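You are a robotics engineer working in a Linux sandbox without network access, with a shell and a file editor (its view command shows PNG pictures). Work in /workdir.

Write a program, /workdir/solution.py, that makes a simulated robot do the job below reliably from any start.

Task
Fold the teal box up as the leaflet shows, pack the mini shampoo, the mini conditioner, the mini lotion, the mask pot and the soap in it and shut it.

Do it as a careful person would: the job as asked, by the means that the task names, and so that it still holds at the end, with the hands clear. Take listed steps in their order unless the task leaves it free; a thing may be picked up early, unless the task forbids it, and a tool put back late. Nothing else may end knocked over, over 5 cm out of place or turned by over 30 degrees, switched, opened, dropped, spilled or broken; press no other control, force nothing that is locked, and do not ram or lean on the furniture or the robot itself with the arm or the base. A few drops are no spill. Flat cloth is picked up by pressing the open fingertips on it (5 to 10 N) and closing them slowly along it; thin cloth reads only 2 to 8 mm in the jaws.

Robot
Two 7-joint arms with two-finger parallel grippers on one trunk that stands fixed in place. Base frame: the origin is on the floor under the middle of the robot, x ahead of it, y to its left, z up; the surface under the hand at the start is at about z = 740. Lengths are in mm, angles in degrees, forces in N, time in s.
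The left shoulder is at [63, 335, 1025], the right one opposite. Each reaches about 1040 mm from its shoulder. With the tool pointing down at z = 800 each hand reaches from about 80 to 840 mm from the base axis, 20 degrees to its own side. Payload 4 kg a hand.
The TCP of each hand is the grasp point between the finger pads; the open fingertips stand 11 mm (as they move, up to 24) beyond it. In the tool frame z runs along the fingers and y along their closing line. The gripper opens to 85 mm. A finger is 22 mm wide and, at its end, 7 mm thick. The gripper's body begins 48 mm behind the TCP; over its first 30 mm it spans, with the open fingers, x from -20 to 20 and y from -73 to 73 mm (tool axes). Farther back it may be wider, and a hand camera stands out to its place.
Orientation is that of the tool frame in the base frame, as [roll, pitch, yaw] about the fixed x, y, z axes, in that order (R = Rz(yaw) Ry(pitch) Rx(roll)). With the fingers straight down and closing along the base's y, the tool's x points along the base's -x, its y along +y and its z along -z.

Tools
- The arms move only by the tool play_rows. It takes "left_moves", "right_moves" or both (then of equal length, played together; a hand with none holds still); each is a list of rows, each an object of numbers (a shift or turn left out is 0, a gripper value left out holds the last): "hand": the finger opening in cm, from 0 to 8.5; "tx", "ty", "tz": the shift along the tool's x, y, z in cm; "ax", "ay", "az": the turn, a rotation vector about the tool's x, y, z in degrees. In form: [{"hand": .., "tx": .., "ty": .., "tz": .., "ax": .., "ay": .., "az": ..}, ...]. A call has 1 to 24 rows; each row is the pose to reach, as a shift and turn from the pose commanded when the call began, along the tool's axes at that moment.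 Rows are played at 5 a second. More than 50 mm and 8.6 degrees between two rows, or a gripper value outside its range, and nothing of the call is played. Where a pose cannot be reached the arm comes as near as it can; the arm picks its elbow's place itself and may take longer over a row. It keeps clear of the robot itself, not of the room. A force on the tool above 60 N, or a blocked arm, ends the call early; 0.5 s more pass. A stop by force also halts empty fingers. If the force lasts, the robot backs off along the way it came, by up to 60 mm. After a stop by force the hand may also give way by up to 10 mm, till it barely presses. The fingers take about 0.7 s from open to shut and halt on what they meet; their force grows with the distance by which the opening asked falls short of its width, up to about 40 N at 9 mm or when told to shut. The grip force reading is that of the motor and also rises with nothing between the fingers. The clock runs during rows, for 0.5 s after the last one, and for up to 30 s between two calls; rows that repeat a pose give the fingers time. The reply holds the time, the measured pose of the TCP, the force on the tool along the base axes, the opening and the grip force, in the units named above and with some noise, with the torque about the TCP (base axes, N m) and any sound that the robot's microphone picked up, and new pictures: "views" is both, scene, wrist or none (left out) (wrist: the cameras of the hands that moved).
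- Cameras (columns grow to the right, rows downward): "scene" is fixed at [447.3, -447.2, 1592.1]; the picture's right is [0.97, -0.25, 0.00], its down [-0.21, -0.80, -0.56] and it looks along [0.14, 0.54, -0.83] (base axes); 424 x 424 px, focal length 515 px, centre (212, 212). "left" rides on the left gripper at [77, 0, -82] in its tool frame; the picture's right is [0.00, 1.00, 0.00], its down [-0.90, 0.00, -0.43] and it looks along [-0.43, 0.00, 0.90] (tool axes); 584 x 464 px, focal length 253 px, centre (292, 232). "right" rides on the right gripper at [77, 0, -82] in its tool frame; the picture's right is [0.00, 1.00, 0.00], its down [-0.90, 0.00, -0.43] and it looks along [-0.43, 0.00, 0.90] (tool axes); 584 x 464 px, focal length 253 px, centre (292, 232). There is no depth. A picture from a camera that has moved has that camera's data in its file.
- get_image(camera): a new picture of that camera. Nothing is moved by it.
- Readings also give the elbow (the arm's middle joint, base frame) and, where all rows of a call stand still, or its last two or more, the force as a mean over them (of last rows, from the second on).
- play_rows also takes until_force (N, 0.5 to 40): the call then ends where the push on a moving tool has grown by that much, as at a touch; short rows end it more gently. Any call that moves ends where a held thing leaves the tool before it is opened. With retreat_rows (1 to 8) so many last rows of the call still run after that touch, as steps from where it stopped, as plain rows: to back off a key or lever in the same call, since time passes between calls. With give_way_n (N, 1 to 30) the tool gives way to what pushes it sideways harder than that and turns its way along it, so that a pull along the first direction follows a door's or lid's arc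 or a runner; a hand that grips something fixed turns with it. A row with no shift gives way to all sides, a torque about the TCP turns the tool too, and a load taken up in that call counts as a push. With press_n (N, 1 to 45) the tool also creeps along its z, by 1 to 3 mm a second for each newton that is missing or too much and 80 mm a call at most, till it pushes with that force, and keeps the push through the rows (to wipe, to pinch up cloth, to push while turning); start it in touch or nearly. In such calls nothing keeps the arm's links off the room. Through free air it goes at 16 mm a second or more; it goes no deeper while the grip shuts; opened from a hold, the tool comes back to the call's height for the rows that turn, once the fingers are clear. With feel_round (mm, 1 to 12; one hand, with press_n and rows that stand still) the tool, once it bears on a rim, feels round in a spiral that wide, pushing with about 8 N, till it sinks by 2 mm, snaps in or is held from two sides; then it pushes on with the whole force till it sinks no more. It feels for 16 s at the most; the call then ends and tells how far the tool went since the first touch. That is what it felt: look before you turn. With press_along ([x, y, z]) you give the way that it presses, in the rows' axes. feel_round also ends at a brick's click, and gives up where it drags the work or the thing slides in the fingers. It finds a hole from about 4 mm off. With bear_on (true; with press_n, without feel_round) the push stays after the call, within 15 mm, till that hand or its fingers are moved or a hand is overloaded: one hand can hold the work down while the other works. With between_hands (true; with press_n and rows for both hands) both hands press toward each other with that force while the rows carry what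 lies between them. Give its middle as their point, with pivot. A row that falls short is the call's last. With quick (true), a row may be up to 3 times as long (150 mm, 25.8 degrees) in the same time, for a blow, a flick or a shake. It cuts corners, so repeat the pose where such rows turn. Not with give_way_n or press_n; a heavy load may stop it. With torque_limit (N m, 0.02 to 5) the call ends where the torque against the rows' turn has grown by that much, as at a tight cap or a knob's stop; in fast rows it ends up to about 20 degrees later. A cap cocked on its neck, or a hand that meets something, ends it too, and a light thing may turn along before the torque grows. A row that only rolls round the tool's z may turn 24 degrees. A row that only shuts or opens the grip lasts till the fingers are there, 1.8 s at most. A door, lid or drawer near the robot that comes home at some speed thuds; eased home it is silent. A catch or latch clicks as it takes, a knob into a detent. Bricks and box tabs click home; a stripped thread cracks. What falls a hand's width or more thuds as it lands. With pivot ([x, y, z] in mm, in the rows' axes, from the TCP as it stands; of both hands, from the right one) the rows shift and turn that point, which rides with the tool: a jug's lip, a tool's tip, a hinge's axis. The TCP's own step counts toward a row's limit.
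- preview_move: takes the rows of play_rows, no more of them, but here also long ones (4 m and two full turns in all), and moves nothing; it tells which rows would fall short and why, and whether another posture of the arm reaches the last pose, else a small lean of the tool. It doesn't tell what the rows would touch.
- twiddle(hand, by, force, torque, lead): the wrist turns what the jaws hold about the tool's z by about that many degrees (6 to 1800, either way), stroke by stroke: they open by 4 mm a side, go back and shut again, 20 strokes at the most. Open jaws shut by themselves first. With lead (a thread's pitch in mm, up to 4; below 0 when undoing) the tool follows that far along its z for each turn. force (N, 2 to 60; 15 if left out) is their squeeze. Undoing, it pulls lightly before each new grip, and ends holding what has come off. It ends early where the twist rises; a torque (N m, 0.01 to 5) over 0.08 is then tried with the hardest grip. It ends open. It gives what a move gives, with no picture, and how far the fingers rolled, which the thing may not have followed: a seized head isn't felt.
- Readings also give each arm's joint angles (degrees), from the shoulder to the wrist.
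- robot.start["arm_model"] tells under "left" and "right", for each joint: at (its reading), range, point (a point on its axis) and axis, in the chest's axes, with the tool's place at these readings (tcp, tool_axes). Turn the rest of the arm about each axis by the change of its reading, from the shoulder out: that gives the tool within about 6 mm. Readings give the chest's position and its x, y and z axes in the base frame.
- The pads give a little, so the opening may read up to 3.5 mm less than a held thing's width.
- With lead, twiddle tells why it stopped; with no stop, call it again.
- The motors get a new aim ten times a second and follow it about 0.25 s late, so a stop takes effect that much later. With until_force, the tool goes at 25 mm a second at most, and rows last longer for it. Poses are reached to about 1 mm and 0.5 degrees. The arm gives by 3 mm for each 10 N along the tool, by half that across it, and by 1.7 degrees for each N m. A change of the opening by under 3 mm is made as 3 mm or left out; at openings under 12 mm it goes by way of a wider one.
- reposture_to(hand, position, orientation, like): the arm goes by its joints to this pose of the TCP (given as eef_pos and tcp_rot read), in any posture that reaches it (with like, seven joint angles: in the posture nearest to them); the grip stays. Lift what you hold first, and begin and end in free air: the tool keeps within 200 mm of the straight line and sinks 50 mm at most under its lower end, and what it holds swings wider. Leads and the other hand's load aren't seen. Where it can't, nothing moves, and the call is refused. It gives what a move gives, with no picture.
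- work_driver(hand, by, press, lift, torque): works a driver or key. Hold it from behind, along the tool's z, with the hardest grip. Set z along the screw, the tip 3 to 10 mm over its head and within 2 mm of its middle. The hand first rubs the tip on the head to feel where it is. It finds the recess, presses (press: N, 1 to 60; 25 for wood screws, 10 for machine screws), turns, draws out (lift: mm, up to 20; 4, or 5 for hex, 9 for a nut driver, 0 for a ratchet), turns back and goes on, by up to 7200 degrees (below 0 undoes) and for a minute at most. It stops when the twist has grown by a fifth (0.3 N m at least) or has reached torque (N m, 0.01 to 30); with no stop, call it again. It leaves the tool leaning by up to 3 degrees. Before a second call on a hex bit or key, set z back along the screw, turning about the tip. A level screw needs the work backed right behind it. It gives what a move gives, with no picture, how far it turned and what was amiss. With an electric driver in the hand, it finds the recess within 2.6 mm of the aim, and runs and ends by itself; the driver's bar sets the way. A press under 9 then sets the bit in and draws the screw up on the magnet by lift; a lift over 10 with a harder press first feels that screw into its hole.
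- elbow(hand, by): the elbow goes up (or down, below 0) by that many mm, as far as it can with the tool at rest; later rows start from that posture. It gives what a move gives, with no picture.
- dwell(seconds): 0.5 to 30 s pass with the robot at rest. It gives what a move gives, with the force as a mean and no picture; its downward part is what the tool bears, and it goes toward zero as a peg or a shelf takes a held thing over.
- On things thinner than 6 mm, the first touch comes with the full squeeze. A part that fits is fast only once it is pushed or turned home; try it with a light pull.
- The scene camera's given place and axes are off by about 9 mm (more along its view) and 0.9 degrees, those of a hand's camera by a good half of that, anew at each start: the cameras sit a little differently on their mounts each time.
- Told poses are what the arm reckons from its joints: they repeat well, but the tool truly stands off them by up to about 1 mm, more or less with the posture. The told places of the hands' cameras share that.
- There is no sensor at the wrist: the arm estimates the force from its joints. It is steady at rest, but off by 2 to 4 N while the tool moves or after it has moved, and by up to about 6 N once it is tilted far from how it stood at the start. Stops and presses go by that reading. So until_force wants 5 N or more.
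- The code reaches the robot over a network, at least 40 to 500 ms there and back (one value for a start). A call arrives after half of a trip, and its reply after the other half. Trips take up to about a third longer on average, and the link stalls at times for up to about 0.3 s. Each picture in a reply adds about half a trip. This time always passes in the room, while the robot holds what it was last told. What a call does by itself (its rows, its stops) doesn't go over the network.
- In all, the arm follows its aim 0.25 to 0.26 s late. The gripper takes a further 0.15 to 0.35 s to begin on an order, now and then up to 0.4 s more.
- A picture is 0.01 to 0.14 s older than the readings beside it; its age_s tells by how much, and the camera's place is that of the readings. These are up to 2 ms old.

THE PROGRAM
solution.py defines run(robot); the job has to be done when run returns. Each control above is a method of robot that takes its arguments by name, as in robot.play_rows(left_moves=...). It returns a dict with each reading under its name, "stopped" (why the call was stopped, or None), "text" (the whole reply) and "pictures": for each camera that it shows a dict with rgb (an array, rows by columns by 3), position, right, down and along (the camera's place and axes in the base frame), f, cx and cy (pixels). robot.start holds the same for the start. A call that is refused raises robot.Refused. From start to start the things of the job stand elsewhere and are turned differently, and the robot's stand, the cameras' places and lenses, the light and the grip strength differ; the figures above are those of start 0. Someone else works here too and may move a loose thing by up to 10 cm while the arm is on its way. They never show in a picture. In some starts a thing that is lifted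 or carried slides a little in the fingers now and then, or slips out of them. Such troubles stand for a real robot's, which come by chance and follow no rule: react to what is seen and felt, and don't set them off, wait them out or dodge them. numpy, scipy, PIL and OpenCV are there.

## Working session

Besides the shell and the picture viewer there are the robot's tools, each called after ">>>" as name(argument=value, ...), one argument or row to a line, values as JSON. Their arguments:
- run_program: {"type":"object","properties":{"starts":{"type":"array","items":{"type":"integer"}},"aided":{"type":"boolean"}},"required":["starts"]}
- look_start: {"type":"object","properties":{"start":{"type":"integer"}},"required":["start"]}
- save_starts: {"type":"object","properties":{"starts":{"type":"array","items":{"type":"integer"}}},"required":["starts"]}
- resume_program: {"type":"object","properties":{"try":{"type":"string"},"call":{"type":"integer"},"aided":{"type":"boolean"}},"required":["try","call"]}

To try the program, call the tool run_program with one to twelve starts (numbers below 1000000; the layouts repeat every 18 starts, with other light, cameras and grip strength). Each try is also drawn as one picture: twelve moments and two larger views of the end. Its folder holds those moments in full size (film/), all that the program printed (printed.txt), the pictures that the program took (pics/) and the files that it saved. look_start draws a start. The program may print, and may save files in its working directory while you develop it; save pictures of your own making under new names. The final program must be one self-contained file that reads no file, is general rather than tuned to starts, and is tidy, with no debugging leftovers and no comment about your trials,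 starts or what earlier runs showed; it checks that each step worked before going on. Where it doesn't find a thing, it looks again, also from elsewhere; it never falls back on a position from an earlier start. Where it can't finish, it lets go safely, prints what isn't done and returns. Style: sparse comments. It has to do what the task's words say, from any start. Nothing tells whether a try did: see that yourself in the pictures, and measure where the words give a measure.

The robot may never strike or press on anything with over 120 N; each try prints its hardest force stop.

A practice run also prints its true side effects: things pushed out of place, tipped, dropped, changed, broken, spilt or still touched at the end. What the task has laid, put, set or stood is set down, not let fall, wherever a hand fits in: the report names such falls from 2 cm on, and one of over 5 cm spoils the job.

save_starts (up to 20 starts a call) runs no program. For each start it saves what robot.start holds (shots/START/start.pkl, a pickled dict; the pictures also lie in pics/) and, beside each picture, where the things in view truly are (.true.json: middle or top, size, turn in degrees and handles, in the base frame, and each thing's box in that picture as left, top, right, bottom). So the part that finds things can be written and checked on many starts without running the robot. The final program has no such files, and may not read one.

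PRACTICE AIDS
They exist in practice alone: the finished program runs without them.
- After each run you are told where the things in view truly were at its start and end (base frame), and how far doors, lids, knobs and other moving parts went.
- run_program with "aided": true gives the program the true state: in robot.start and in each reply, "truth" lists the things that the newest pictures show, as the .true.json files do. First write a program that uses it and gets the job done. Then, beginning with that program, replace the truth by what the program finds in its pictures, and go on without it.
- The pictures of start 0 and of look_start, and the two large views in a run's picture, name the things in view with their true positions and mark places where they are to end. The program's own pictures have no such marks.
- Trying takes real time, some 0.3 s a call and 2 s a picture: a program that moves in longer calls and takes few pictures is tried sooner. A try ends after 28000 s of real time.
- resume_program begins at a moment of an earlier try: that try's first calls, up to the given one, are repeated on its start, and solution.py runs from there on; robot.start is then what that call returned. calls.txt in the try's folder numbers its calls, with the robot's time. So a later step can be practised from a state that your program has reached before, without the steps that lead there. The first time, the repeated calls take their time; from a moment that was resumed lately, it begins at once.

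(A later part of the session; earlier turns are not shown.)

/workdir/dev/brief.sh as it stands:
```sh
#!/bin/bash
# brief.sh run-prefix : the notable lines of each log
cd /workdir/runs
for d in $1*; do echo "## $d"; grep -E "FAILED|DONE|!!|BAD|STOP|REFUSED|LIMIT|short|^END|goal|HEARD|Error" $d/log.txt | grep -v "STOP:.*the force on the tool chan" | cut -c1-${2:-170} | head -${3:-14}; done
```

>>> run_program(
  starts=[14,10,5,0,1,2],
  aided=true,
)

```text
start 14: the program ran to its end; ended at 878 s after 461 calls; force stops 0; side effects: mini conditioner was let fall 4 cm into its place; picture: runs/058_start14/film.png
truly, at the start (base frame, mm): teal box middle [645.0, 68.0, 741.0], turned 167.0 degrees; mini shampoo middle [459.0, 281.0, 750.0], turned 106.0 degrees; teal box inside top [645.0, 67.0, 743.0], turned 167.0 degrees; mini conditioner middle [774.0, 294.0, 750.0], turned 74.0 degrees; mini lotion middle [695.0, -360.0, 750.0], turned 49.0 degrees; mask pot middle [620.0, 355.0, 751.0], turned 5.0 degrees; soap middle [540.0, -349.0, 750.0], turned 80.0 degrees; teal box lid flap middle [582.0, -217.0, 741.0], turned to 0.0 degrees (shut 90.0, open 0.0); teal box right lid wing middle [473.0, -101.0, 741.0], turned to 0.0 degrees (shut 90.0, open 0.0); teal box lid middle [602.0, -126.0, 741.0], turned to 0.0 degrees (shut 90.0, open 0.0); teal box right front ear middle [529.0, 199.0, 741.0], turned to -0.0 degrees (shut 90.0, open 0.0); teal box right back ear middle [484.0, 0.0, 741.0], turned to 0.0 degrees (shut 90.0, open 0.0); teal box back wall middle [623.0, -32.0, 741.0], turned to -0.0 degrees (shut 90.0, open 0.0); teal box right side middle [506.0, 99.0, 741.0], turned to 0.0 degrees (shut 90.0, open 0.0); teal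 box left lid wing middle [729.0, -158.0, 741.0], turned to 0.0 degrees (shut 90.0, open 0.0); teal box wall top middle [674.0, 196.0, 741.0], turned to -0.0 degrees (shut 90.0, open 0.0)
truly, at the end (base frame, mm): teal box middle [516.0, 70.0, 741.0], turned -179.0 degrees; mini shampoo middle [568.0, 38.0, 753.0], turned 91.0 degrees; teal box inside top [516.0, 69.0, 743.0], turned -179.0 degrees; mini conditioner middle [472.0, 27.0, 753.0], turned 92.0 degrees; mini lotion middle [577.0, 93.0, 753.0], turned 90.0 degrees; mask pot middle [620.0, 355.0, 751.0], turned 5.0 degrees; soap middle [604.0, -410.0, 750.0], turned 78.0 degrees; teal box lid flap middle [519.0, -148.0, 889.0], turned to 63.4 degrees (shut 90.0, open 0.0); teal box right lid wing middle [406.0, -90.0, 839.0], turned to 90.2 degrees (shut 90.0, open 0.0); teal box lid middle [518.0, -99.0, 822.0], turned to 0.2 degrees (shut 90.0, open 0.0); teal box wall top middle [515.0, 144.0, 793.0], turned to 89.4 degrees (shut 90.0, open 0.0); teal box left lid wing middle [630.0, -87.0, 839.0], turned to 90.4 degrees (shut 90.0, open 0.0); teal box front wall middle [515.0, 147.0, 767.0], turned to 89.4 degrees (shut 90.0, open 0.0); teal box inner wall middle [515.0, 140.0, 768.0], turned to 89.8 degrees (shut 90.0, open 0.0); teal box right back ear middle [429.0, -4.0, 767.0], turned to 90.0 degrees (shut 90.0, open 0.0); teal box right side middle [399.0, 69.0, 767.0], turned to 89.2 degrees (shut 90.0, open 0.0)
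truly, parts that move: teal box lid flap turns from 90 (shut) to 0 (open) degrees: 0 at the start, 0 to 112.8 on the way, 63.4 at the end; teal box right lid wing turns from 90 (shut) to 0 (open) degrees: 0 at the start, -0.1 to 162.2 on the way, 90.2 at the end; teal box lid turns from 90 (shut) to 0 (open) degrees: 0 at the start, -1.5 to 3.3 on the way, 0.2 at the end; teal box right front ear turns from 90 (shut) to 0 (open) degrees: -0 at the start, -71.9 to 160 on the way, 89.6 at the end; teal box right back ear turns from 90 (shut) to 0 (open) degrees: 0 at the start, -71.8 to 158.1 on the way, 90 at the end; teal box back wall turns from 90 (shut) to 0 (open) degrees: -0 at the start, -0.2 to 90.5 on the way, 40.8 at the end; teal box right side turns from 90 (shut) to 0 (open) degrees: 0 at the start, -0.3 to 159 on the way, 89.2 at the end; teal box left lid wing turns from 90 (shut) to 0 (open) degrees: 0 at the start, 0 to 157.3 on the way, 90.4 at the end

start 10: the program ran to its end; ended at 408 s after 229 calls; force stops 3, the hardest at 60 N; side effects: gift pack is still touched; picture: runs/058_start10/film.png
truly, at the start (base frame, mm): teal box middle [371.0, 102.0, 741.0], turned 171.0 degrees; mini shampoo middle [636.0, 476.0, 750.0], turned -95.0 degrees; teal box inside top [371.0, 100.0, 743.0], turned 171.0 degrees; mini conditioner middle [581.0, 378.0, 750.0], turned 10.0 degrees; mini lotion middle [467.0, -278.0, 750.0], turned 34.0 degrees; mask pot middle [338.0, 432.0, 751.0], turned -65.0 degrees; soap middle [286.0, -272.0, 750.0], turned 126.0 degrees; teal box left back ear middle [494.0, -22.0, 741.0], turned to 0.0 degrees (shut 90.0, open 0.0); teal box left lid wing middle [467.0, -120.0, 741.0],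 turned to 0.0 degrees (shut 90.0, open 0.0); teal box back wall middle [354.0, 1.0, 741.0], turned to -0.0 degrees (shut 90.0, open 0.0); teal box left side middle [511.0, 78.0, 741.0], turned to 0.0 degrees (shut 90.0, open 0.0); teal box lid middle [338.0, -95.0, 741.0], turned to 0.0 degrees (shut 90.0, open 0.0); teal box inner wall middle [397.0, 259.0, 741.0], turned to -0.0 degrees (shut 90.0, open 0.0); teal box wall top middle [392.0, 231.0, 741.0], turned to -0.0 degrees (shut 90.0, open 0.0); teal box left front ear middle [528.0, 179.0, 741.0], turned to -0.0 degrees (shut 90.0, open 0.0); teal box lid flap middle [323.0, -186.0, 741.0], turned to 0.0 degrees (shut 90.0, open 0.0)
truly, at the end (base frame, mm): teal box middle [430.0, 64.0, 741.0], turned 177.0 degrees; mini shampoo middle [636.0, 476.0, 750.0], turned -95.0 degrees; teal box inside top [430.0, 62.0, 743.0], turned 177.0 degrees; mini conditioner middle [581.0, 378.0, 750.0], turned 10.0 degrees; mini lotion middle [524.0, -333.0, 750.0], turned 37.0 degrees; mask pot middle [338.0, 432.0, 751.0], turned -65.0 degrees; teal box back wall middle [425.0, -38.0, 742.0], turned to 0.2 degrees (shut 90.0, open 0.0); teal box right side middle [314.0, 70.0, 767.0], turned to 89.6 degrees (shut 90.0, open 0.0); teal box front wall middle [436.0, 166.0, 742.0], turned to 0.1 degrees (shut 90.0, open 0.0); teal box right back ear middle [292.0, -25.0, 767.0], turned to -36.7 degrees (shut 90.0, open 0.0); teal box wall top middle [437.0, 195.0, 742.0], turned to -0.1 degrees (shut 90.0, open 0.0); teal box left side middle [572.0, 56.0, 742.0], turned to 0.1 degrees (shut 90.0, open 0.0); teal box right front ear middle [302.0, 168.0, 767.0], turned to -36.7 degrees (shut 90.0, open 0.0); teal box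 left front ear middle [578.0, 159.0, 742.0], turned to 0.3 degrees (shut 90.0, open 0.0); teal box left back ear middle [567.0, -45.0, 742.0], turned to 0.8 degrees (shut 90.0, open 0.0); teal box inner wall middle [439.0, 223.0, 742.0], turned to 0.1 degrees (shut 90.0, open 0.0)
truly, parts that move: teal box left back ear turns from 90 (shut) to 0 (open) degrees: 0 at the start, 0 to 0.8 on the way, 0.8 at the end; teal box left lid wing turns from 90 (shut) to 0 (open) degrees: 0 at the start, 0 to 0.2 on the way, 0.2 at the end; teal box back wall turns from 90 (shut) to 0 (open) degrees: -0 at the start, -0 to 0.2 on the way, 0.2 at the end; teal box left side turns from 90 (shut) to 0 (open) degrees: 0 at the start, 0 to 0.5 on the way, 0.1 at the end; teal box lid turns from 90 (shut) to 0 (open) degrees: 0 at the start, -0.2 to 0 on the way, -0.2 at the end; teal box inner wall turns from 90 (shut) to 0 (open) degrees: -0 at the start, -0 to 0.1 on the way, 0.1 at the end; teal box wall top turns from 90 (shut) to 0 (open) degrees: -0 at the start, -0.1 to -0 on the way, -0.1 at the end; teal box left front ear turns from 90 (shut) to 0 (open) degrees: -0 at the start, -0 to 0.3 on the way, 0.3 at the end

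start 5: the program ran to its end; ended at 596 s after 374 calls; force stops 0; side effects: gift pack is still touched; picture: runs/058_start5/film.png
truly, at the start (base frame, mm): teal box middle [477.0, -3.0, 741.0], turned -157.0 degrees; mini shampoo middle [318.0, 300.0, 750.0], turned 1.0 degrees; teal box inside top [478.0, -5.0, 743.0], turned -157.0 degrees; mini conditioner middle [411.0, 337.0, 750.0], turned 69.0 degrees; mini lotion middle [709.0, -354.0, 750.0], turned -16.0 degrees; mask pot middle [587.0, 371.0, 751.0], turned -88.0 degrees; soap middle [308.0, -194.0, 750.0], turned 171.0 degrees; teal box lid middle [555.0, -186.0, 741.0], turned to 0.0 degrees (shut 90.0, open 0.0); teal box back wall middle [517.0, -97.0, 741.0], turned to -0.0 degrees (shut 90.0, open 0.0); teal box right lid wing middle [435.0, -241.0, 741.0], turned to 0.0 degrees (shut 90.0, open 0.0); teal box lid flap middle [591.0, -272.0, 741.0], turned to 0.0 degrees (shut 90.0, open 0.0); teal box right back ear middle [386.0, -152.0, 741.0], turned to 0.0 degrees (shut 90.0, open 0.0); teal box left lid wing middle [677.0, -138.0, 741.0], turned to 0.0 degrees (shut 90.0, open 0.0); teal box left front ear middle [567.0, 147.0, 741.0], turned to -0.0 degrees (shut 90.0, open 0.0); teal box left back ear middle [647.0, -41.0, 741.0], turned to 0.0 degrees (shut 90.0, open 0.0); teal box inner wall middle [414.0, 144.0, 741.0], turned to -0.0 degrees (shut 90.0, open 0.0)
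truly, at the end (base frame, mm): teal box middle [454.0, 64.0, 741.0], turned -179.0 degrees; teal box inside top [454.0, 63.0, 743.0], turned -179.0 degrees; mini lotion middle [709.0, -354.0, 750.0], turned -16.0 degrees; soap middle [354.0, -411.0, 750.0], turned 171.0 degrees; teal box inner wall middle [453.0, 134.0, 768.0], turned to 90.5 degrees (shut 90.0, open 0.0); teal box left back ear middle [544.0, -8.0, 767.0], turned to 90.0 degrees (shut 90.0, open 0.0); teal box front wall middle [453.0, 141.0, 767.0], turned to 89.4 degrees (shut 90.0, open 0.0); teal box wall top middle [453.0, 138.0, 793.0], turned to 88.7 degrees (shut 90.0, open 0.0); teal box left side middle [571.0, 66.0, 767.0], turned to 89.2 degrees (shut 90.0, open 0.0); teal box back wall middle [456.0, -38.0, 741.0], turned to 0.1 degrees (shut 90.0, open 0.0); teal box right back ear middle [367.0, -13.0, 767.0], turned to 84.8 degrees (shut 90.0, open 0.0); teal box right lid wing middle [346.0, -140.0, 761.0], turned to 92.8 degrees (shut 90.0, open 0.0); teal box right front ear middle [366.0, 136.0, 767.0], turned to 89.6 degrees (shut 90.0, open 0.0); teal box right side middle [337.0, 63.0, 767.0], turned to 89.2 degrees (shut 90.0, open 0.0); teal box lid flap middle [458.0, -216.0, 760.0], turned to 61.9 degrees (shut 90.0, open 0.0); teal box lid middle [457.0, -135.0, 742.0], turned to -0.0 degrees (shut 90.0, open 0.0)
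truly, parts that move: teal box lid turns from 90 (shut) to 0 (open) degrees: 0 at the start, -0.2 to 0.2 on the way, -0 at the end; teal box back wall turns from 90 (shut) to 0 (open) degrees: -0 at the start, -0.2 to 0.2 on the way, 0.1 at the end; teal box right lid wing turns from 90 (shut) to 0 (open) degrees: 0 at the start, 0 to 162.1 on the way, 92.8 at the end; teal box lid flap turns from 90 (shut) to 0 (open) degrees: 0 at the start, 0 to 110.9 on the way, 61.9 at the end; teal box right back ear turns from 90 (shut) to 0 (open) degrees: 0 at the start, -72.2 to 155.7 on the way, 84.8 at the end; teal box left lid wing turns from 90 (shut) to 0 (open) degrees: 0 at the start, 0 to 157.2 on the way, 89.9 at the end; teal box left front ear turns from 90 (shut) to 0 (open) degrees: -0 at the start, -68.8 to 162.9 on the way, 89.6 at the end; teal box left back ear turns from 90 (shut) to 0 (open) degrees: 0 at the start, -68.8 to 161.2 on the way, 90 at the end

start 0: the program ran to its end; ended at 650 s after 379 calls; force stops 0; side effects: gift pack is still touched; picture: runs/058_start0/film.png
truly, at the start (base frame, mm): teal box middle [552.0, 200.0, 741.0], turned -173.0 degrees; mini shampoo middle [619.0, 455.0, 750.0], turned 78.0 degrees; teal box inside top [552.0, 198.0, 743.0], turned -173.0 degrees; mini conditioner middle [503.0, 464.0, 750.0], turned -15.0 degrees; mini lotion middle [685.0, -203.0, 750.0], turned -99.0 degrees; mask pot middle [412.0, 461.0, 751.0], turned 54.0 degrees; soap middle [554.0, -186.0, 750.0], turned -64.0 degrees; teal box right lid wing middle [446.0, -17.0, 741.0], turned to 0.0 degrees (shut 90.0, open 0.0); teal box right back ear middle [423.0, 82.0, 741.0], turned to 0.0 degrees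 (shut 90.0, open 0.0); teal box inner wall middle [532.0, 358.0, 741.0], turned to -0.0 degrees (shut 90.0, open 0.0); teal box wall top middle [536.0, 330.0, 741.0], turned to -0.0 degrees (shut 90.0, open 0.0); teal box front wall middle [539.0, 302.0, 741.0], turned to -0.0 degrees (shut 90.0, open 0.0); teal box right side middle [411.0, 183.0, 741.0], turned to 0.0 degrees (shut 90.0, open 0.0); teal box right front ear middle [398.0, 285.0, 741.0], turned to -0.0 degrees (shut 90.0, open 0.0); teal box lid middle [576.0, 2.0, 741.0], turned to 0.0 degrees (shut 90.0, open 0.0); teal box back wall middle [564.0, 99.0, 741.0], turned to -0.0 degrees (shut 90.0, open 0.0)
truly, at the end (base frame, mm): teal box middle [461.0, 63.0, 741.0], turned 180.0 degrees; mini shampoo middle [619.0, 455.0, 750.0], turned 78.0 degrees; teal box inside top [461.0, 61.0, 743.0], turned 180.0 degrees; mini lotion middle [702.0, -277.0, 750.0], turned -99.0 degrees; mask pot middle [412.0, 461.0, 751.0], turned 54.0 degrees; soap middle [565.0, -321.0, 750.0], turned -64.0 degrees; teal box inner wall middle [461.0, 132.0, 768.0], turned to 90.4 degrees (shut 90.0, open 0.0); teal box left back ear middle [549.0, -11.0, 767.0], turned to 90.4 degrees (shut 90.0, open 0.0); teal box front wall middle [461.0, 139.0, 767.0], turned to 89.4 degrees (shut 90.0, open 0.0); teal box wall top middle [461.0, 136.0, 793.0], turned to 88.8 degrees (shut 90.0, open 0.0); teal box left side middle [578.0, 62.0, 767.0], turned to 89.2 degrees (shut 90.0, open 0.0); teal box back wall middle [460.0, -40.0, 741.0], turned to 0.1 degrees (shut 90.0, open 0.0); teal box right back ear middle [372.0, -11.0, 767.0], turned to 88.9 degrees (shut 90.0, open 0.0); teal box right lid wing middle [349.0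, -139.0, 761.0], turned to 91.4 degrees (shut 90.0, open 0.0); teal box right front ear middle [374.0, 136.0, 767.0], turned to 89.6 degrees (shut 90.0, open 0.0); teal box right side middle [344.0, 63.0, 767.0], turned to 89.5 degrees (shut 90.0, open 0.0)
truly, parts that move: teal box right lid wing turns from 90 (shut) to 0 (open) degrees: 0 at the start, 0 to 159.7 on the way, 91.4 at the end; teal box right back ear turns from 90 (shut) to 0 (open) degrees: 0 at the start, -73 to 156.3 on the way, 88.9 at the end; teal box inner wall turns from 90 (shut) to 0 (open) degrees: -0 at the start, -0 to 137.2 on the way, 90.4 at the end; teal box wall top turns from 90 (shut) to 0 (open) degrees: -0 at the start, -0.2 to 90.5 on the way, 88.8 at the end; teal box front wall turns from 90 (shut) to 0 (open) degrees: -0 at the start, -0.2 to 90.5 on the way, 89.4 at the end; teal box right side turns from 90 (shut) to 0 (open) degrees: 0 at the start, -0.5 to 159.3 on the way, 89.5 at the end; teal box right front ear turns from 90 (shut) to 0 (open) degrees: -0 at the start, -73.1 to 161.8 on the way, 89.6 at the end; teal box lid turns from 90 (shut) to 0 (open) degrees: 0 at the start, -0.1 to 0.2 on the way, 0 at the end

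start 1: the program ran to its end; ended at 669 s after 381 calls; force stops 1, the hardest at 60 N; side effects: gift pack is still touched; picture: runs/058_start1/film.png
truly, at the start (base frame, mm): teal box middle [515.0, -22.0, 741.0], turned 178.0 degrees; mini shampoo middle [609.0, 354.0, 750.0], turned 163.0 degrees; teal box inside top [515.0, -23.0, 743.0], turned 178.0 degrees; mini conditioner middle [510.0, 297.0, 750.0], turned 169.0 degrees; mini lotion middle [466.0, -476.0, 750.0], turned -17.0 degrees; mask pot middle [331.0, 176.0, 751.0], turned 122.0 degrees; soap middle [395.0, -389.0, 750.0], turned -13.0 degrees; teal box lid middle [507.0, -221.0, 741.0], turned to 0.0 degrees (shut 90.0, open 0.0); teal box back wall middle [511.0, -124.0, 741.0], turned to -0.0 degrees (shut 90.0, open 0.0); teal box lid flap middle [503.0, -313.0, 741.0], turned to 0.0 degrees (shut 90.0, open 0.0); teal box inner wall middle [521.0, 138.0, 741.0], turned to -0.0 degrees (shut 90.0, open 0.0); teal box right lid wing middle [375.0, -219.0, 741.0], turned to 0.0 degrees (shut 90.0, open 0.0); teal box left lid wing middle [638.0, -229.0, 741.0], turned to 0.0 degrees (shut 90.0, open 0.0); teal box wall top middle [520.0, 110.0, 741.0], turned to -0.0 degrees (shut 90.0, open 0.0); teal box right back ear middle [369.0, -118.0, 741.0], turned to 0.0 degrees (shut 90.0, open 0.0); teal box left back ear middle [653.0, -129.0, 741.0], turned to 0.0 degrees (shut 90.0, open 0.0)
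truly, at the end (base frame, mm): teal box middle [460.0, 73.0, 741.0], turned 179.0 degrees; mini shampoo middle [609.0, 354.0, 750.0], turned 163.0 degrees; teal box inside top [460.0, 71.0, 743.0], turned 179.0 degrees; mini lotion middle [466.0, -476.0, 750.0], turned -17.0 degrees; soap middle [361.0, -424.0, 750.0], turned -13.0 degrees; teal box inner wall middle [461.0, 143.0, 767.0], turned to 87.9 degrees (shut 90.0, open 0.0); teal box front wall middle [461.0, 150.0, 767.0], turned to 89.4 degrees (shut 90.0, open 0.0); teal box wall top middle [461.0, 147.0, 792.0], turned to 91.4 degrees (shut 90.0, open 0.0); teal box left back ear middle [547.0, -2.0, 767.0], turned to 88.3 degrees (shut 90.0, open 0.0); teal box left side middle [576.0, 72.0, 767.0], turned to 89.6 degrees (shut 90.0, open 0.0); teal box back wall middle [459.0, -29.0, 741.0], turned to 0.1 degrees (shut 90.0, open 0.0); teal box right back ear middle [371.0, 0.0, 767.0], turned to 88.4 degrees (shut 90.0, open 0.0); teal box right lid wing middle [346.0, -128.0, 761.0], turned to 91.2 degrees (shut 90.0, open 0.0); teal box right front ear middle [373.0, 147.0, 767.0], turned to 89.6 degrees (shut 90.0, open 0.0); teal box right side middle [343.0, 74.0, 767.0], turned to 90.1 degrees (shut 90.0, open 0.0); teal box lid flap middle [457.0, -207.0, 760.0], turned to 63.0 degrees (shut 90.0, open 0.0)
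truly, parts that move: teal box lid turns from 90 (shut) to 0 (open) degrees: 0 at the start, -0.2 to 0.2 on the way, 0.1 at the end; teal box back wall turns from 90 (shut) to 0 (open) degrees: -0 at the start, -0.3 to 0.2 on the way, 0.1 at the end; teal box lid flap turns from 90 (shut) to 0 (open) degrees: 0 at the start, 0 to 112.2 on the way, 63 at the end; teal box inner wall turns from 90 (shut) to 0 (open) degrees: -0 at the start, -0 to 138.3 on the way, 87.9 at the end; teal box right lid wing turns from 90 (shut) to 0 (open) degrees: 0 at the start, 0 to 159 on the way, 91.2 at the end; teal box left lid wing turns from 90 (shut) to 0 (open) degrees: 0 at the start, 0 to 157 on the way, 89.9 at the end; teal box wall top turns from 90 (shut) to 0 (open) degrees: -0 at the start, -0.1 to 93.1 on the way, 91.4 at the end; teal box right back ear turns from 90 (shut) to 0 (open) degrees: 0 at the start, -71.4 to 155.2 on the way, 88.4 at the end

start 2: the program ran to its end; ended at 259 s after 152 calls; force stops 3, the hardest at 60 N; side effects: gift pack is still touched; picture: runs/058_start2/film.png
truly, at the start (base frame, mm): teal box middle [426.0, 100.0, 741.0], turned -177.0 degrees; mini shampoo middle [452.0, 327.0, 750.0], turned 76.0 degrees; teal box inside top [426.0, 99.0, 743.0], turned -177.0 degrees; mini conditioner middle [404.0, 433.0, 750.0], turned 88.0 degrees; mini lotion middle [520.0, -354.0, 750.0], turned -120.0 degrees; mask pot middle [585.0, 470.0, 751.0], turned 94.0 degrees; soap middle [369.0, -317.0, 750.0], turned -12.0 degrees; teal box inner wall middle [417.0, 260.0, 741.0], turned to -0.0 degrees (shut 90.0, open 0.0); teal box left lid wing middle [569.0, -94.0, 741.0], turned to 0.0 degrees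 (shut 90.0, open 0.0); teal box wall top middle [418.0, 231.0, 741.0], turned to -0.0 degrees (shut 90.0, open 0.0); teal box lid middle [437.0, -98.0, 741.0], turned to 0.0 degrees (shut 90.0, open 0.0); teal box left back ear middle [574.0, 7.0, 741.0], turned to 0.0 degrees (shut 90.0, open 0.0); teal box left front ear middle [562.0, 211.0, 741.0], turned to -0.0 degrees (shut 90.0, open 0.0); teal box lid flap middle [443.0, -191.0, 741.0], turned to 0.0 degrees (shut 90.0, open 0.0); teal box front wall middle [420.0, 203.0, 741.0], turned to -0.0 degrees (shut 90.0, open 0.0); teal box back wall middle [432.0, -2.0, 741.0], turned to -0.0 degrees (shut 90.0, open 0.0)
truly, at the end (base frame, mm): teal box middle [456.0, 62.0, 741.0], turned 178.0 degrees; mini shampoo middle [513.0, 380.0, 750.0], turned 76.0 degrees; teal box inside top [456.0, 61.0, 743.0], turned 178.0 degrees; mini conditioner middle [404.0, 433.0, 750.0], turned 88.0 degrees; mini lotion middle [555.0, -354.0, 750.0], turned -123.0 degrees; soap middle [353.0, -428.0, 750.0], turned -13.0 degrees; teal box back wall middle [452.0, -40.0, 741.0], turned to 0.1 degrees (shut 90.0, open 0.0); teal box front wall middle [460.0, 165.0, 742.0], turned to 0.5 degrees (shut 90.0, open 0.0); teal box right side middle [314.0, 68.0, 742.0], turned to 0.5 degrees (shut 90.0, open 0.0); teal box wall top middle [461.0, 193.0, 742.0], turned to -0.1 degrees (shut 90.0, open 0.0); teal box right back ear middle [310.0, -33.0, 742.0], turned to 0.7 degrees (shut 90.0, open 0.0); teal box left side middle [598.0, 57.0, 742.0], turned to 0.5 degrees (shut 90.0, open 0.0); teal box right front ear middle [318.0, 171.0, 742.0], turned to 0.4 degrees (shut 90.0, open 0.0); teal box inner wall middle [462.0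, 222.0, 742.0], turned to 0.1 degrees (shut 90.0, open 0.0); teal box left back ear middle [593.0, -45.0, 742.0], turned to 0.6 degrees (shut 90.0, open 0.0); teal box lid middle [448.0, -137.0, 742.0], turned to -0.1 degrees (shut 90.0, open 0.0)
truly, parts that move: teal box inner wall turns from 90 (shut) to 0 (open) degrees: -0 at the start, -0 to 0.1 on the way, 0.1 at the end; teal box left lid wing turns from 90 (shut) to 0 (open) degrees: 0 at the start, 0 to 0 on the way, 0 at the end; teal box wall top turns from 90 (shut) to 0 (open) degrees: -0 at the start, -0.1 to -0 on the way, -0.1 at the end; teal box lid turns from 90 (shut) to 0 (open) degrees: 0 at the start, -0.1 to 0 on the way, -0.1 at the end; teal box left back ear turns from 90 (shut) to 0 (open) degrees: 0 at the start, 0 to 0.6 on the way, 0.6 at the end; teal box left front ear turns from 90 (shut) to 0 (open) degrees: -0 at the start, -0 to -0 on the way, 0 at the end; teal box lid flap turns from 90 (shut) to 0 (open) degrees: 0 at the start, 0 to 0 on the way, 0 at the end; teal box front wall turns from 90 (shut) to 0 (open) degrees: -0 at the start, -0 to 0.6 on the way, 0.5 at the end
```

```bash
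cd /workdir/dev; ./brief.sh 058
```

```text
## 058_start0
   box (552,200,187) edge 331.0 goal (460,65,180)
266 t471 roll>send:261 L(-60,-73,6)g14 r(72,-70,54)F(1,1,42) HEARD:click, click wt=89 iw=91
372 t645 travel>send:261 l(-26,22,9)F(3,-1,42) R(102,220,138)g30 LIMIT3  right hand out of reach, approached as far as the arm can: row 15 (row 15: joint 4 at its end (1 
373 t646 travel>send:261 l(-26,22,9)F(3,-1,41) R(103,220,135)g30 LIMIT3  right hand out of reach, approached as far as the arm can: row 1 (row 1: joint 4 at its end (1 is
374 t647 settle>send:261 l(-26,22,9)F(3,-1,41) R(103,220,135)g30 LIMIT3  right hand out of reach, approached as far as the arm can: row 1 (row 1: joint 4 at its end (1 is
375 t648 settle>send:261 l(-26,22,9)F(3,-1,41) R(103,220,135)g30 LIMIT3  right hand out of reach, approached as far as the arm can: row 1 (row 1: joint 4 at its end (1 is
376 t649 settle>send:261 l(-26,22,9)F(2,-1,42) R(103,219,134)g30 LIMIT3  right hand out of reach, approached as far as the arm can: row 1 (row 1: joint 4 at its end (1 is
   !! Trouble the right hand cannot reach [ 348. -156.  797.]
===== FAILED 376   File "solution.py", line 1107, in back_wall
END fw=89 wt=89 iw=90 lf=63 rs=90 rbe=89 rfe=90 rlw=91 ls=89 lbe=90 lfe=90 llw=90 x=461 y=63 yaw=180 z=740
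## 058_start1
   box (515,-20,178) edge 231.0 goal (451,65,180)
120 t202 prise>send:261 L(-167,-3,14) STOP:stopped in row 5 (right hand): the force on the tool passed its limit  ls=0 x=456 stops so far: 1, the hardest at 60 N
252 t455 roll>send:261 L(-60,-61,32)g35 r(1,23,8)F(-1,1,35) STOP:stopped in row 3 (left hand): the held thing left the tool; the comman wt=6 iw=128 lfe=90 stops so far: 1
256 t460 roll>send:261 L(-60,-65,15)g23 r(1,23,8)F(-1,1,35) STOP:stopped in row 1 (left hand): the held thing left the tool; the comman wt=23 iw=135 stops so far: 1, the 
266 t476 bear>send:261 R(72,-71,58) STOP:stopped in row 1 (left hand): the held thing left the tool; the comman wt=62 iw=112 stops so far: 1, the hardest at 60 N
273 t486 roll>send:261 L(-60,-72,6)g14 r(71,-69,54)F(-0,1,43) HEARD:click, click wt=91 iw=90 stops so far: 1, the hardest at 60 N
374 t664 travel>send:261 l(-25,22,9)F(2,0,42) R(103,220,139)g30 LIMIT3  right hand out of reach, approached as far as the arm can: row 16 (row 16: joint 4 at its end (1 i
375 t665 travel>send:261 l(-25,22,9)F(2,0,42) R(104,220,136)g30 LIMIT3  right hand out of reach, approached as far as the arm can: row 1 (row 1: joint 4 at its end (1 is 
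376 t666 settle>send:261 l(-25,22,9)F(2,1,42) R(103,219,136)g30 LIMIT3  right hand out of reach, approached as far as the arm can: row 1 (row 1: joint 4 at its end (1 is 
377 t667 settle>send:261 l(-25,22,9)F(2,0,42) R(102,219,135)g30 LIMIT3  right hand out of reach, approached as far as the arm can: row 1 (row 1: joint 4 at its end (1 is 
378 t668 settle>send:261 l(-25,22,9)F(2,1,42) R(102,218,135)g30 LIMIT3  right hand out of reach, approached as far as the arm can: row 1 (row 1: joint 4 at its end (1 is 
   !! Trouble the right hand cannot reach [ 346. -145.  797.]
===== FAILED 378   File "solution.py", line 1107, in back_wall
END fw=89 wt=91 iw=88 lf=63 rs=90 rbe=88 rfe=90 rlw=91 ls=90 lbe=88 lfe=90 llw=90 x=460 y=73 yaw=179 z=740
## 058_start10
   box (371,102,171) edge 179.0 goal (409,65,180)
44 t91 pick>send:261 R(24,383,33)g60 LIMIT3 
45 t95 touch>send:261 R(24,382,6)g60 LIMIT3 
46 t97 pick>send:261 R(24,382,3)g40 LIMIT3 
47 t98 put_aside>send:261 R(24,383,34)g40 LIMIT3 soap(286,-272,781,0)
82 t157 prise>send:261 L(170,0,0) STOP:stopped in row 3 (right hand): the force on the tool passed its limit  x=416 stops so far: 1, the hardest at 60 N
96 t179 prise>send:261 L(171,-1,1) STOP:stopped in row 3 (right hand): the force on the tool passed its limit  x=420 yaw=178 stops so far: 2, the hardest at 60 N
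110 t201 prise>send:261 L(169,-1,1) STOP:stopped in row 3 (right hand): the force on the tool passed its limit  x=426 stops so far: 3, the hardest at 60 N
   !! Trouble the left side does not stay up
===== FAILED 226   File "solution.py", line 970, in sides
END rs=90 rbe=-37 rfe=-37 x=430 y=64 yaw=177 z=740
## 058_start14
   box (646,68,167) edge 379.0 goal (508,65,180)
247 t474 bear>send:261 R(71,-70,59) STOP:stopped in row 3 (left hand): the held thing left the tool; the comman wt=60 iw=114
255 t486 roll>send:261 L(-61,-73,6)g14 r(71,-69,54)F(-2,3,42) HEARD:click, click wt=90 iw=91
455 t873 travel>send:261 R(65,333,219) LIMIT6  right hand out of reach, approached as far as the arm can: row 13 (row 13: joint 5, 7 at its end (1 is at the 
456 t874 settle>send:261 R(66,337,220) LIMIT6  right hand out of reach, approached as far as the arm can: row 1 (row 1: joint 5, 7 at its end (1 is at the sh
457 t875 settle>send:261 R(66,337,219) LIMIT6  right hand out of reach, approached as far as the arm can: row 1 (row 1: joint 5, 7 at its end (1 is at the sh
458 t876 settle>send:261 R(66,337,219) LIMIT6  right hand out of reach, approached as far as the arm can: row 1 (row 1: joint 5, 7 at its end (1 is at the sh
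   !! Trouble the right hand cannot reach [ 440. -340.  960.]
===== FAILED 458   File "solution.py", line 1217, in rest
END fw=89 wt=89 iw=90 bw=41 lf=63 rs=89 rbe=90 rfe=90 rlw=90 ls=89 lbe=89 lfe=90 llw=90 x=516 y=70 yaw=-179 z=740
## 058_start2
   box (427,102,183) edge 231.0 goal (436,65,180)
91 t147 prise>send:261 L(170,-1,1) STOP:stopped in row 4 (right hand): the force on the tool passed its limit  x=441 yaw=179 stops so far: 1, the hardest at 60 N
105 t167 prise>send:261 L(170,-1,1) STOP:stopped in row 3 (right hand): the force on the tool passed its limit  x=448 stops so far: 2, the hardest at 60 N
138 t234 prise>send:261 L(171,-2,0) STOP:stopped in row 3 (right hand): the force on the tool passed its limit  x=456 stops so far: 3, the hardest at 60 N
   !! Trouble the right side does not stay up
===== FAILED 149   File "solution.py", line 970, in sides
END x=456 y=62 yaw=178 z=740
## 058_start5
   box (478,-3,203) edge 227.0 goal (452,65,180)
260 t426 roll>send:261 L(-60,-74,6)g9 r(72,-70,55)F(0,-2,43) HEARD:click, click wt=81 iw=99
367 t592 travel>send:261 l(-25,23,9)F(4,0,41) R(103,221,138)g30 LIMIT3  right hand out of reach, approached as far as the arm can: row 15 (row 15: joint 4 at its end (1 i
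368 t593 travel>send:261 l(-25,23,9)F(4,1,41) R(104,221,135)g30 LIMIT3  right hand out of reach, approached as far as the arm can: row 1 (row 1: joint 4 at its end (1 is 
369 t594 settle>send:261 l(-25,23,9)F(4,1,41) R(104,221,136)g30 LIMIT3  right hand out of reach, approached as far as the arm can: row 1 (row 1: joint 4 at its end (1 is 
370 t595 settle>send:261 l(-25,23,9)F(4,1,41) R(103,221,136)g30 LIMIT3  right hand out of reach, approached as far as the arm can: row 1 (row 1: joint 4 at its end (1 is 
371 t596 settle>send:261 l(-25,23,9)F(4,1,41) R(104,221,135)g30 LIMIT3  right hand out of reach, approached as far as the arm can: row 1 (row 1: joint 4 at its end (1 is 
   !! Trouble the right hand cannot reach [ 348. -157.  797.]
===== FAILED 371   File "solution.py", line 1107, in back_wall
END fw=89 wt=89 iw=90 lf=62 rs=89 rbe=85 rfe=90 rlw=93 ls=89 lbe=90 lfe=90 llw=90 x=454 y=64 yaw=-179 z=740
```

```bash
cd /workdir/dev; ls; wc -l kin.py rig.py carton.py see.py items.py fold.py job.py main.py; cat go.sh; cat brief.sh; cat show.sh
```

```text
base0.py
brief.sh
carton.py
cfg.py
dbg.py
e1.py
e2.py
e3.py
e4.py
e5.py
ed.py
fold.py
go.sh
items.py
job.py
kin.py
layouts.py
main.py
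mk.sh
mos.py
off.py
old
r.py
rect.py
replay.py
rig.py
see.py
show.sh
t1.py
t10.py
t11.py
t2.py
t3.py
t4.py
t5.py
t6.py
t7.py
t8.py
t9.py
x1.py
x10.py
x2.py
x3.py
x4.py
x5.py
x6.py
x7.py
x8.py
x9.py
   81 kin.py
  205 rig.py
  105 carton.py
  221 see.py
  109 items.py
  421 fold.py
  442 job.py
   17 main.py
 1601 total
#!/bin/bash
# go.sh FIRST LAST [run folder]
cd /workdir/dev
echo "FIRST, LAST, FROM = '$1', '$2', '$3'" > cfg.py
./mk.sh kin.py rig.py carton.py see.py items.py fold.py job.py dbg.py cfg.py
[ -n "$3" ] && grep "===== $1" ../runs/$3/log.txt
true
#!/bin/bash
# brief.sh run-prefix : the notable lines of each log
cd /workdir/runs
for d in $1*; do echo "## $d"; grep -E "FAILED|DONE|!!|BAD|STOP|REFUSED|LIMIT|short|^END|goal|HEARD|Error" $d/log.txt | grep -v "STOP:.*the force on the tool chan" | cut -c1-${2:-170} | head -${3:-14}; done
#!/bin/bash
# show.sh [sed expression] [run folder]
cd /workdir/runs; d=${2:-$(ls | tail -1)}; echo $d; cut -c1-230 $d/log.txt | sed -n "${1:-p}"
```

```bash
cd /workdir/dev; cat kin.py rig.py
```

```text
import re
from contextlib import suppress

import cv2
import numpy as np
from scipy.spatial.transform import Rotation

HANDS = ("left", "right")
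UP = np.array([0.0, 0.0, 1.0])


def unit(v):
    v = np.asarray(v, float)
    return v / np.linalg.norm(v)


def rot(axis, degrees):
    return cv2.Rodrigues(unit(axis) * np.radians(degrees))[0]


def rotvec(R):
    return np.degrees(Rotation.from_matrix(R).as_rotvec())


def from_rotvec(w):
    return cv2.Rodrigues(np.radians(np.asarray(w, float)))[0]


def wrap(degrees):
    return (degrees + 180.0) % 360.0 - 180.0


def tool_frame(along, camera):
    """Tool axes with the fingers along `along` and the camera on the side `camera`."""
    z = unit(along)
    x = unit(np.asarray(camera, float) - z * np.dot(camera, z))
    return np.column_stack([x, np.cross(z, x), z])


def tip_length(gap):
    """How far the fingertips stand beyond the TCP at this opening."""
    return 11.2 + 0.885 * (np.sqrt(57.15 ** 2 - (gap / 2 - 4.9) ** 2) - 43.04)


class Chain:
    """Kinematics of one arm."""

    def __init__(self, model, chest, axes):
        axes = np.array(axes, float).T
        self.at = np.array(model["at"], float)
        self.range = np.array(model["range"], float)
        self.point = np.array(model["point"]) @ axes.T + chest
        self.axis = np.array([unit(axes @ a) for a in model["axis"]])
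        self.tcp = axes @ model["tcp"] + chest
        self.tool = Rotation.from_matrix(axes @ np.array(model["tool_axes"]).T).as_matrix()

    def forward(self, q):
        R, t = np.eye(3), np.zeros(3)
        points, axes = np.zeros((7, 3)), np.zeros((7, 3))
        for i in range(7):
            points[i], axes[i] = R @ self.point[i] + t, R @ self.axis[i]
            turn = from_rotvec(axes[i] * (q[i] - self.at[i]))
            R, t = turn @ R, turn @ (t - points[i]) + points[i]
        return R @ self.tcp + t, R @ self.tool, points, axes

    def solve(self, p, R, q, rounds=40):
        """The joint angles nearest to q for a pose, limits aside, and the error left (mm)."""
        q = np.array(q, float)
        for _ in range(rounds):
            p1, R1, points, axes = self.forward(q)
            e = np.r_[(p - p1) / 300.0, np.radians(rotvec(R @ R1.T))]
            size = np.linalg.norm(e)
            if size < 1e-3:
                break
            J = np.vstack([np.cross(axes, p1 - points).T / 300.0, axes.T])
            step = J.T @ np.linalg.solve(J @ J.T + 2e-3 * np.eye(6), e * min(1.0, 0.3 / size))
            q += np.degrees(step)
        return q, 300.0 * size

    def margin(self, q):
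        return np.minimum(q - self.range[:, 0], self.range[:, 1] - q)


class Trouble(Exception):
    pass


class Lost(Trouble):
    pass


class Slipped(Trouble):
    pass


class Hand:
    """One arm: its readings, and the pose it was last told to take."""

    def __init__(self, rig, name):
        start = rig.robot.start
        self.rig, self.name = rig, name
        self.side = 1.0 if name == "left" else -1.0
        self.chain = Chain(start["arm_model"][name], np.array(start["chest position"]), start["chest axes"])
        self.aim = self.pose()
        self.opening = min(self.read("finger_gap"), 85.0)
        self.camera = None
        self.unloaded, self.strain = np.zeros(3), np.zeros(3)
        self.holding = False

    def read(self, what):
        return np.array(self.rig.last[f"{self.name}_{what}"], float)

    def pose(self):
        return self.read("eef_pos"), Rotation.from_euler("xyz", self.read("tcp_rot"), degrees=True).as_matrix()

    def tip(self):
        p, R = self.pose()
        return p + R[:, 2] * tip_length(self.opening)

    def aimed_tip(self):
        return self.aim[0] + self.aim[1][:, 2] * tip_length(self.opening)

    def along(self, way):
        return (self.aim[1].T @ way).tolist()

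    def sync(self, slack=1.2):
        p, R = self.pose()
        if np.linalg.norm(p - self.aim[0]) > slack or np.linalg.norm(rotvec(R.T @ self.aim[1])) > 0.7:
            self.aim = (p, R)

    def rows(self, way, step=40.0, turn=8.0):
        """Cuts a way of (fingertip, orientation) points into rows of TCP poses."""
        tip, R = self.aimed_tip(), self.aim[1]
        length, out = tip_length(self.opening), []
        for goal, G in way:
            goal, G = tip if goal is None else np.asarray(goal, float), R if G is None else G
            w = rotvec(G @ R.T)
            n = int(np.ceil(max(np.linalg.norm(goal - tip) / step, np.linalg.norm(w) / turn, 1.0) - 1e-6))
            for k in np.arange(1, n + 1) / n:
                Rk = from_rotvec(w * k) @ R
                out.append((tip + (goal - tip) * k - Rk[:, 2] * length, Rk))
            tip, R = goal, G
        return out

    def rows_to(self, p, R):
        return self.rows([(p + R[:, 2] * tip_length(self.opening), R)], 15.0, 5.0)

    def move(self, way, step=40.0, turn=8.0, gap=None, **options):
        self.opening = self.opening if gap is None else gap
        return self.rig.play({self: self.rows(way, step, turn)}, {self: gap}, **options)

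    def go(self, tip=None, R=None, **options):
        return self.move([(tip, R)], **options)

    def shift(self, by, **options):
        return self.go(self.aimed_tip() + by, **options)

    def wait(self, rows=3, **options):
        return self.move([(None, None)] * rows, **options)

    def settle(self, tip, R=None):
        """Moves in free air until the measured fingertip is at `tip`."""
        R = self.aim[1] if R is None else R
        for _ in range(3):
            self.sync()
            if np.linalg.norm(self.tip() - tip) < 1.2:
                return
            self.go(tip, R, step=15.0)
        if np.linalg.norm(self.tip() - tip) > 4.0:
            raise Trouble(f"the {self.name} hand cannot reach {np.round(tip)}")

    def trace(self, rows, q=None):
        """Joint angles along the rows, and their least margin to a limit (negative: out of reach)."""
        q = self.read("joint angles") if q is None else q
        least = 180.0
        for p, R in rows:
            q, error = self.chain.solve(p, R, q)
            least = min(least, self.chain.margin(q).min() if error < 2.0 else -error)
        return q, least

    def crossing(self, tip, R, height):
        """A way over `height` to a pose, turning the wrist whichever way its joints allow."""
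        start, R0 = self.aimed_tip(), self.aim[1]
        a, b = start.copy(), np.array(tip, float)
        a[2], b[2] = max(a[2], height), max(b[2], height)
        yaw = lambda M: np.degrees(np.arctan2(M[1, 0], M[0, 0]))
        short = wrap(yaw(R) - yaw(R0))
        best = None
        for spin in (short, short - np.copysign(360.0, short)):
            tilt = rotvec(rot(UP, -spin) @ R @ R0.T)
            n = int(abs(spin) // 60) + 1
            way = [(a, R0)] * int(a[2] > start[2] + 1)
            way += [(a + (b - a) * k, rot(UP, spin * k) @ from_rotvec(tilt * k) @ R0) for k in np.arange(1, n + 1) / n]
            way += [(tip, R)] * int(b[2] > tip[2] + 1)
            least = self.trace(self.rows(way, 80.0, 20.0))[1]
            if best is None or least > best[0]:
                best = (least, way)
            if least > 5.0:
                break
        return best[1]

    def travel(self, tip, R, height, gap=None, **options):
        self.sync()
        self.opening = self.opening if gap is None else gap
        self.move(self.crossing(tip, R, height), step=42.0, gap=gap, **options)
        self.settle(np.asarray(tip, float), R)

    def reposture(self, tip, R, like):
        position = np.asarray(tip, float) - R[:, 2] * tip_length(self.opening)
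        orientation = Rotation.from_matrix(R).as_euler("xyz", degrees=True)
        self.rig.last = self.rig.robot.reposture_to(hand=self.name, position=position.tolist(), orientation=orientation.tolist(), like=like)
        self.aim = self.pose()

    def touch(self, by, force=5.0):
        """Moves until something is felt; tells whether it was."""
        return self.shift(by, step=10.0, until_force=force)

    def bear(self, force, lean=(0.0, 0.0, 0.0)):
        """Presses straight down and keeps doing so; `lean` is the sideways push wanted."""
        down = self.along(-UP)
        self.wait(4, press_n=force, press_along=down, bear_on=True)
        for _ in range(3):
            drag = (self.read("force") - self.unloaded + lean) * [1, 1, 0]
            if np.linalg.norm(drag) < 2.5:
                break
            self.move([(self.aimed_tip() + drag / 2.2, None), (None, None)], press_n=force, press_along=down, bear_on=True)
            self.strain += drag / 2.2
        self.strain[2] = -0.62 * force

    def ease_off(self):
        """Ends a press by undoing the arm's strain, so that nothing is dragged along."""
        slack, self.strain = self.aimed_tip() - self.strain, np.zeros(3)
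        self.move([(slack, None), (slack + 14 * UP, None)], step=7)
        self.sync()


class Rig:
    def __init__(self, robot):
        self.robot, self.last = robot, robot.start
        self.left, self.right = Hand(self, "left"), Hand(self, "right")
        self.hands = (self.left, self.right)
        self.heard = ""

    def dwell(self, seconds):
        self.last = self.robot.dwell(seconds=seconds)

    def picture(self, hand):
        return self.robot.get_image(camera=hand.name)["pictures"][hand.name]

    def views(self, *hands):
        return [View(self.picture(hand), hand.camera) for hand in hands or self.hands]

    def send(self, rows, gaps, options):
        """Plays up to 24 rows; gives the reason for a stop, if there was one."""
        call = dict(options)
        for hand, poses in rows.items():
            p0, R0 = hand.aim
            grip = {} if gaps.get(hand) is None else {"hand": round(gaps[hand] / 10.0, 2)}
            steps = [np.r_[R0.T @ (p - p0) / 10.0, rotvec(R0.T @ R)].round(3).tolist() for p, R in poses]
            call[hand.name + "_moves"] = [{**dict(zip(("tx", "ty", "tz", "ax", "ay", "az"), step)), **grip} for step in steps]
        self.last = self.robot.play_rows(**call)
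        stopped = self.last["stopped"] or ""
        self.heard += str(self.last.get("heard") or "")
        for hand, poses in rows.items():
            hand.aim = hand.pose() if stopped or "press_n" in options else poses[-1]
        if "held thing" in stopped and any(hand.holding for hand in rows):
            self.dwell(0.6)
        for hand in rows:
            if hand.holding and hand.read("finger_gap") < 15:
                hand.holding = False
                raise Slipped("a thing slipped out of the fingers")
        return stopped

    def play(self, rows, gaps=None, **options):
        """Plays rows of any number; goes on where the card merely left the fingers. Tells whether it was stopped."""
        total = max(len(poses) for poses in rows.values())
        rows = {hand: poses + poses[-1:] * (total - len(poses)) for hand, poses in rows.items()}
        for first in range(0, total, 24):
            stopped = self.send({hand: poses[first:first + 24] for hand, poses in rows.items()}, gaps or {}, options)
            row = re.search(r"row (\d+).*held thing", stopped)
            if row:
                left = {hand: poses[first + int(row[1]) - 1:] for hand, poses in rows.items()}
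                return self.play({hand: hand.rows_to(*poses[0]) + poses[1:] for hand, poses in left.items()}, gaps, **options)
            if stopped:
                return True
        return False
```

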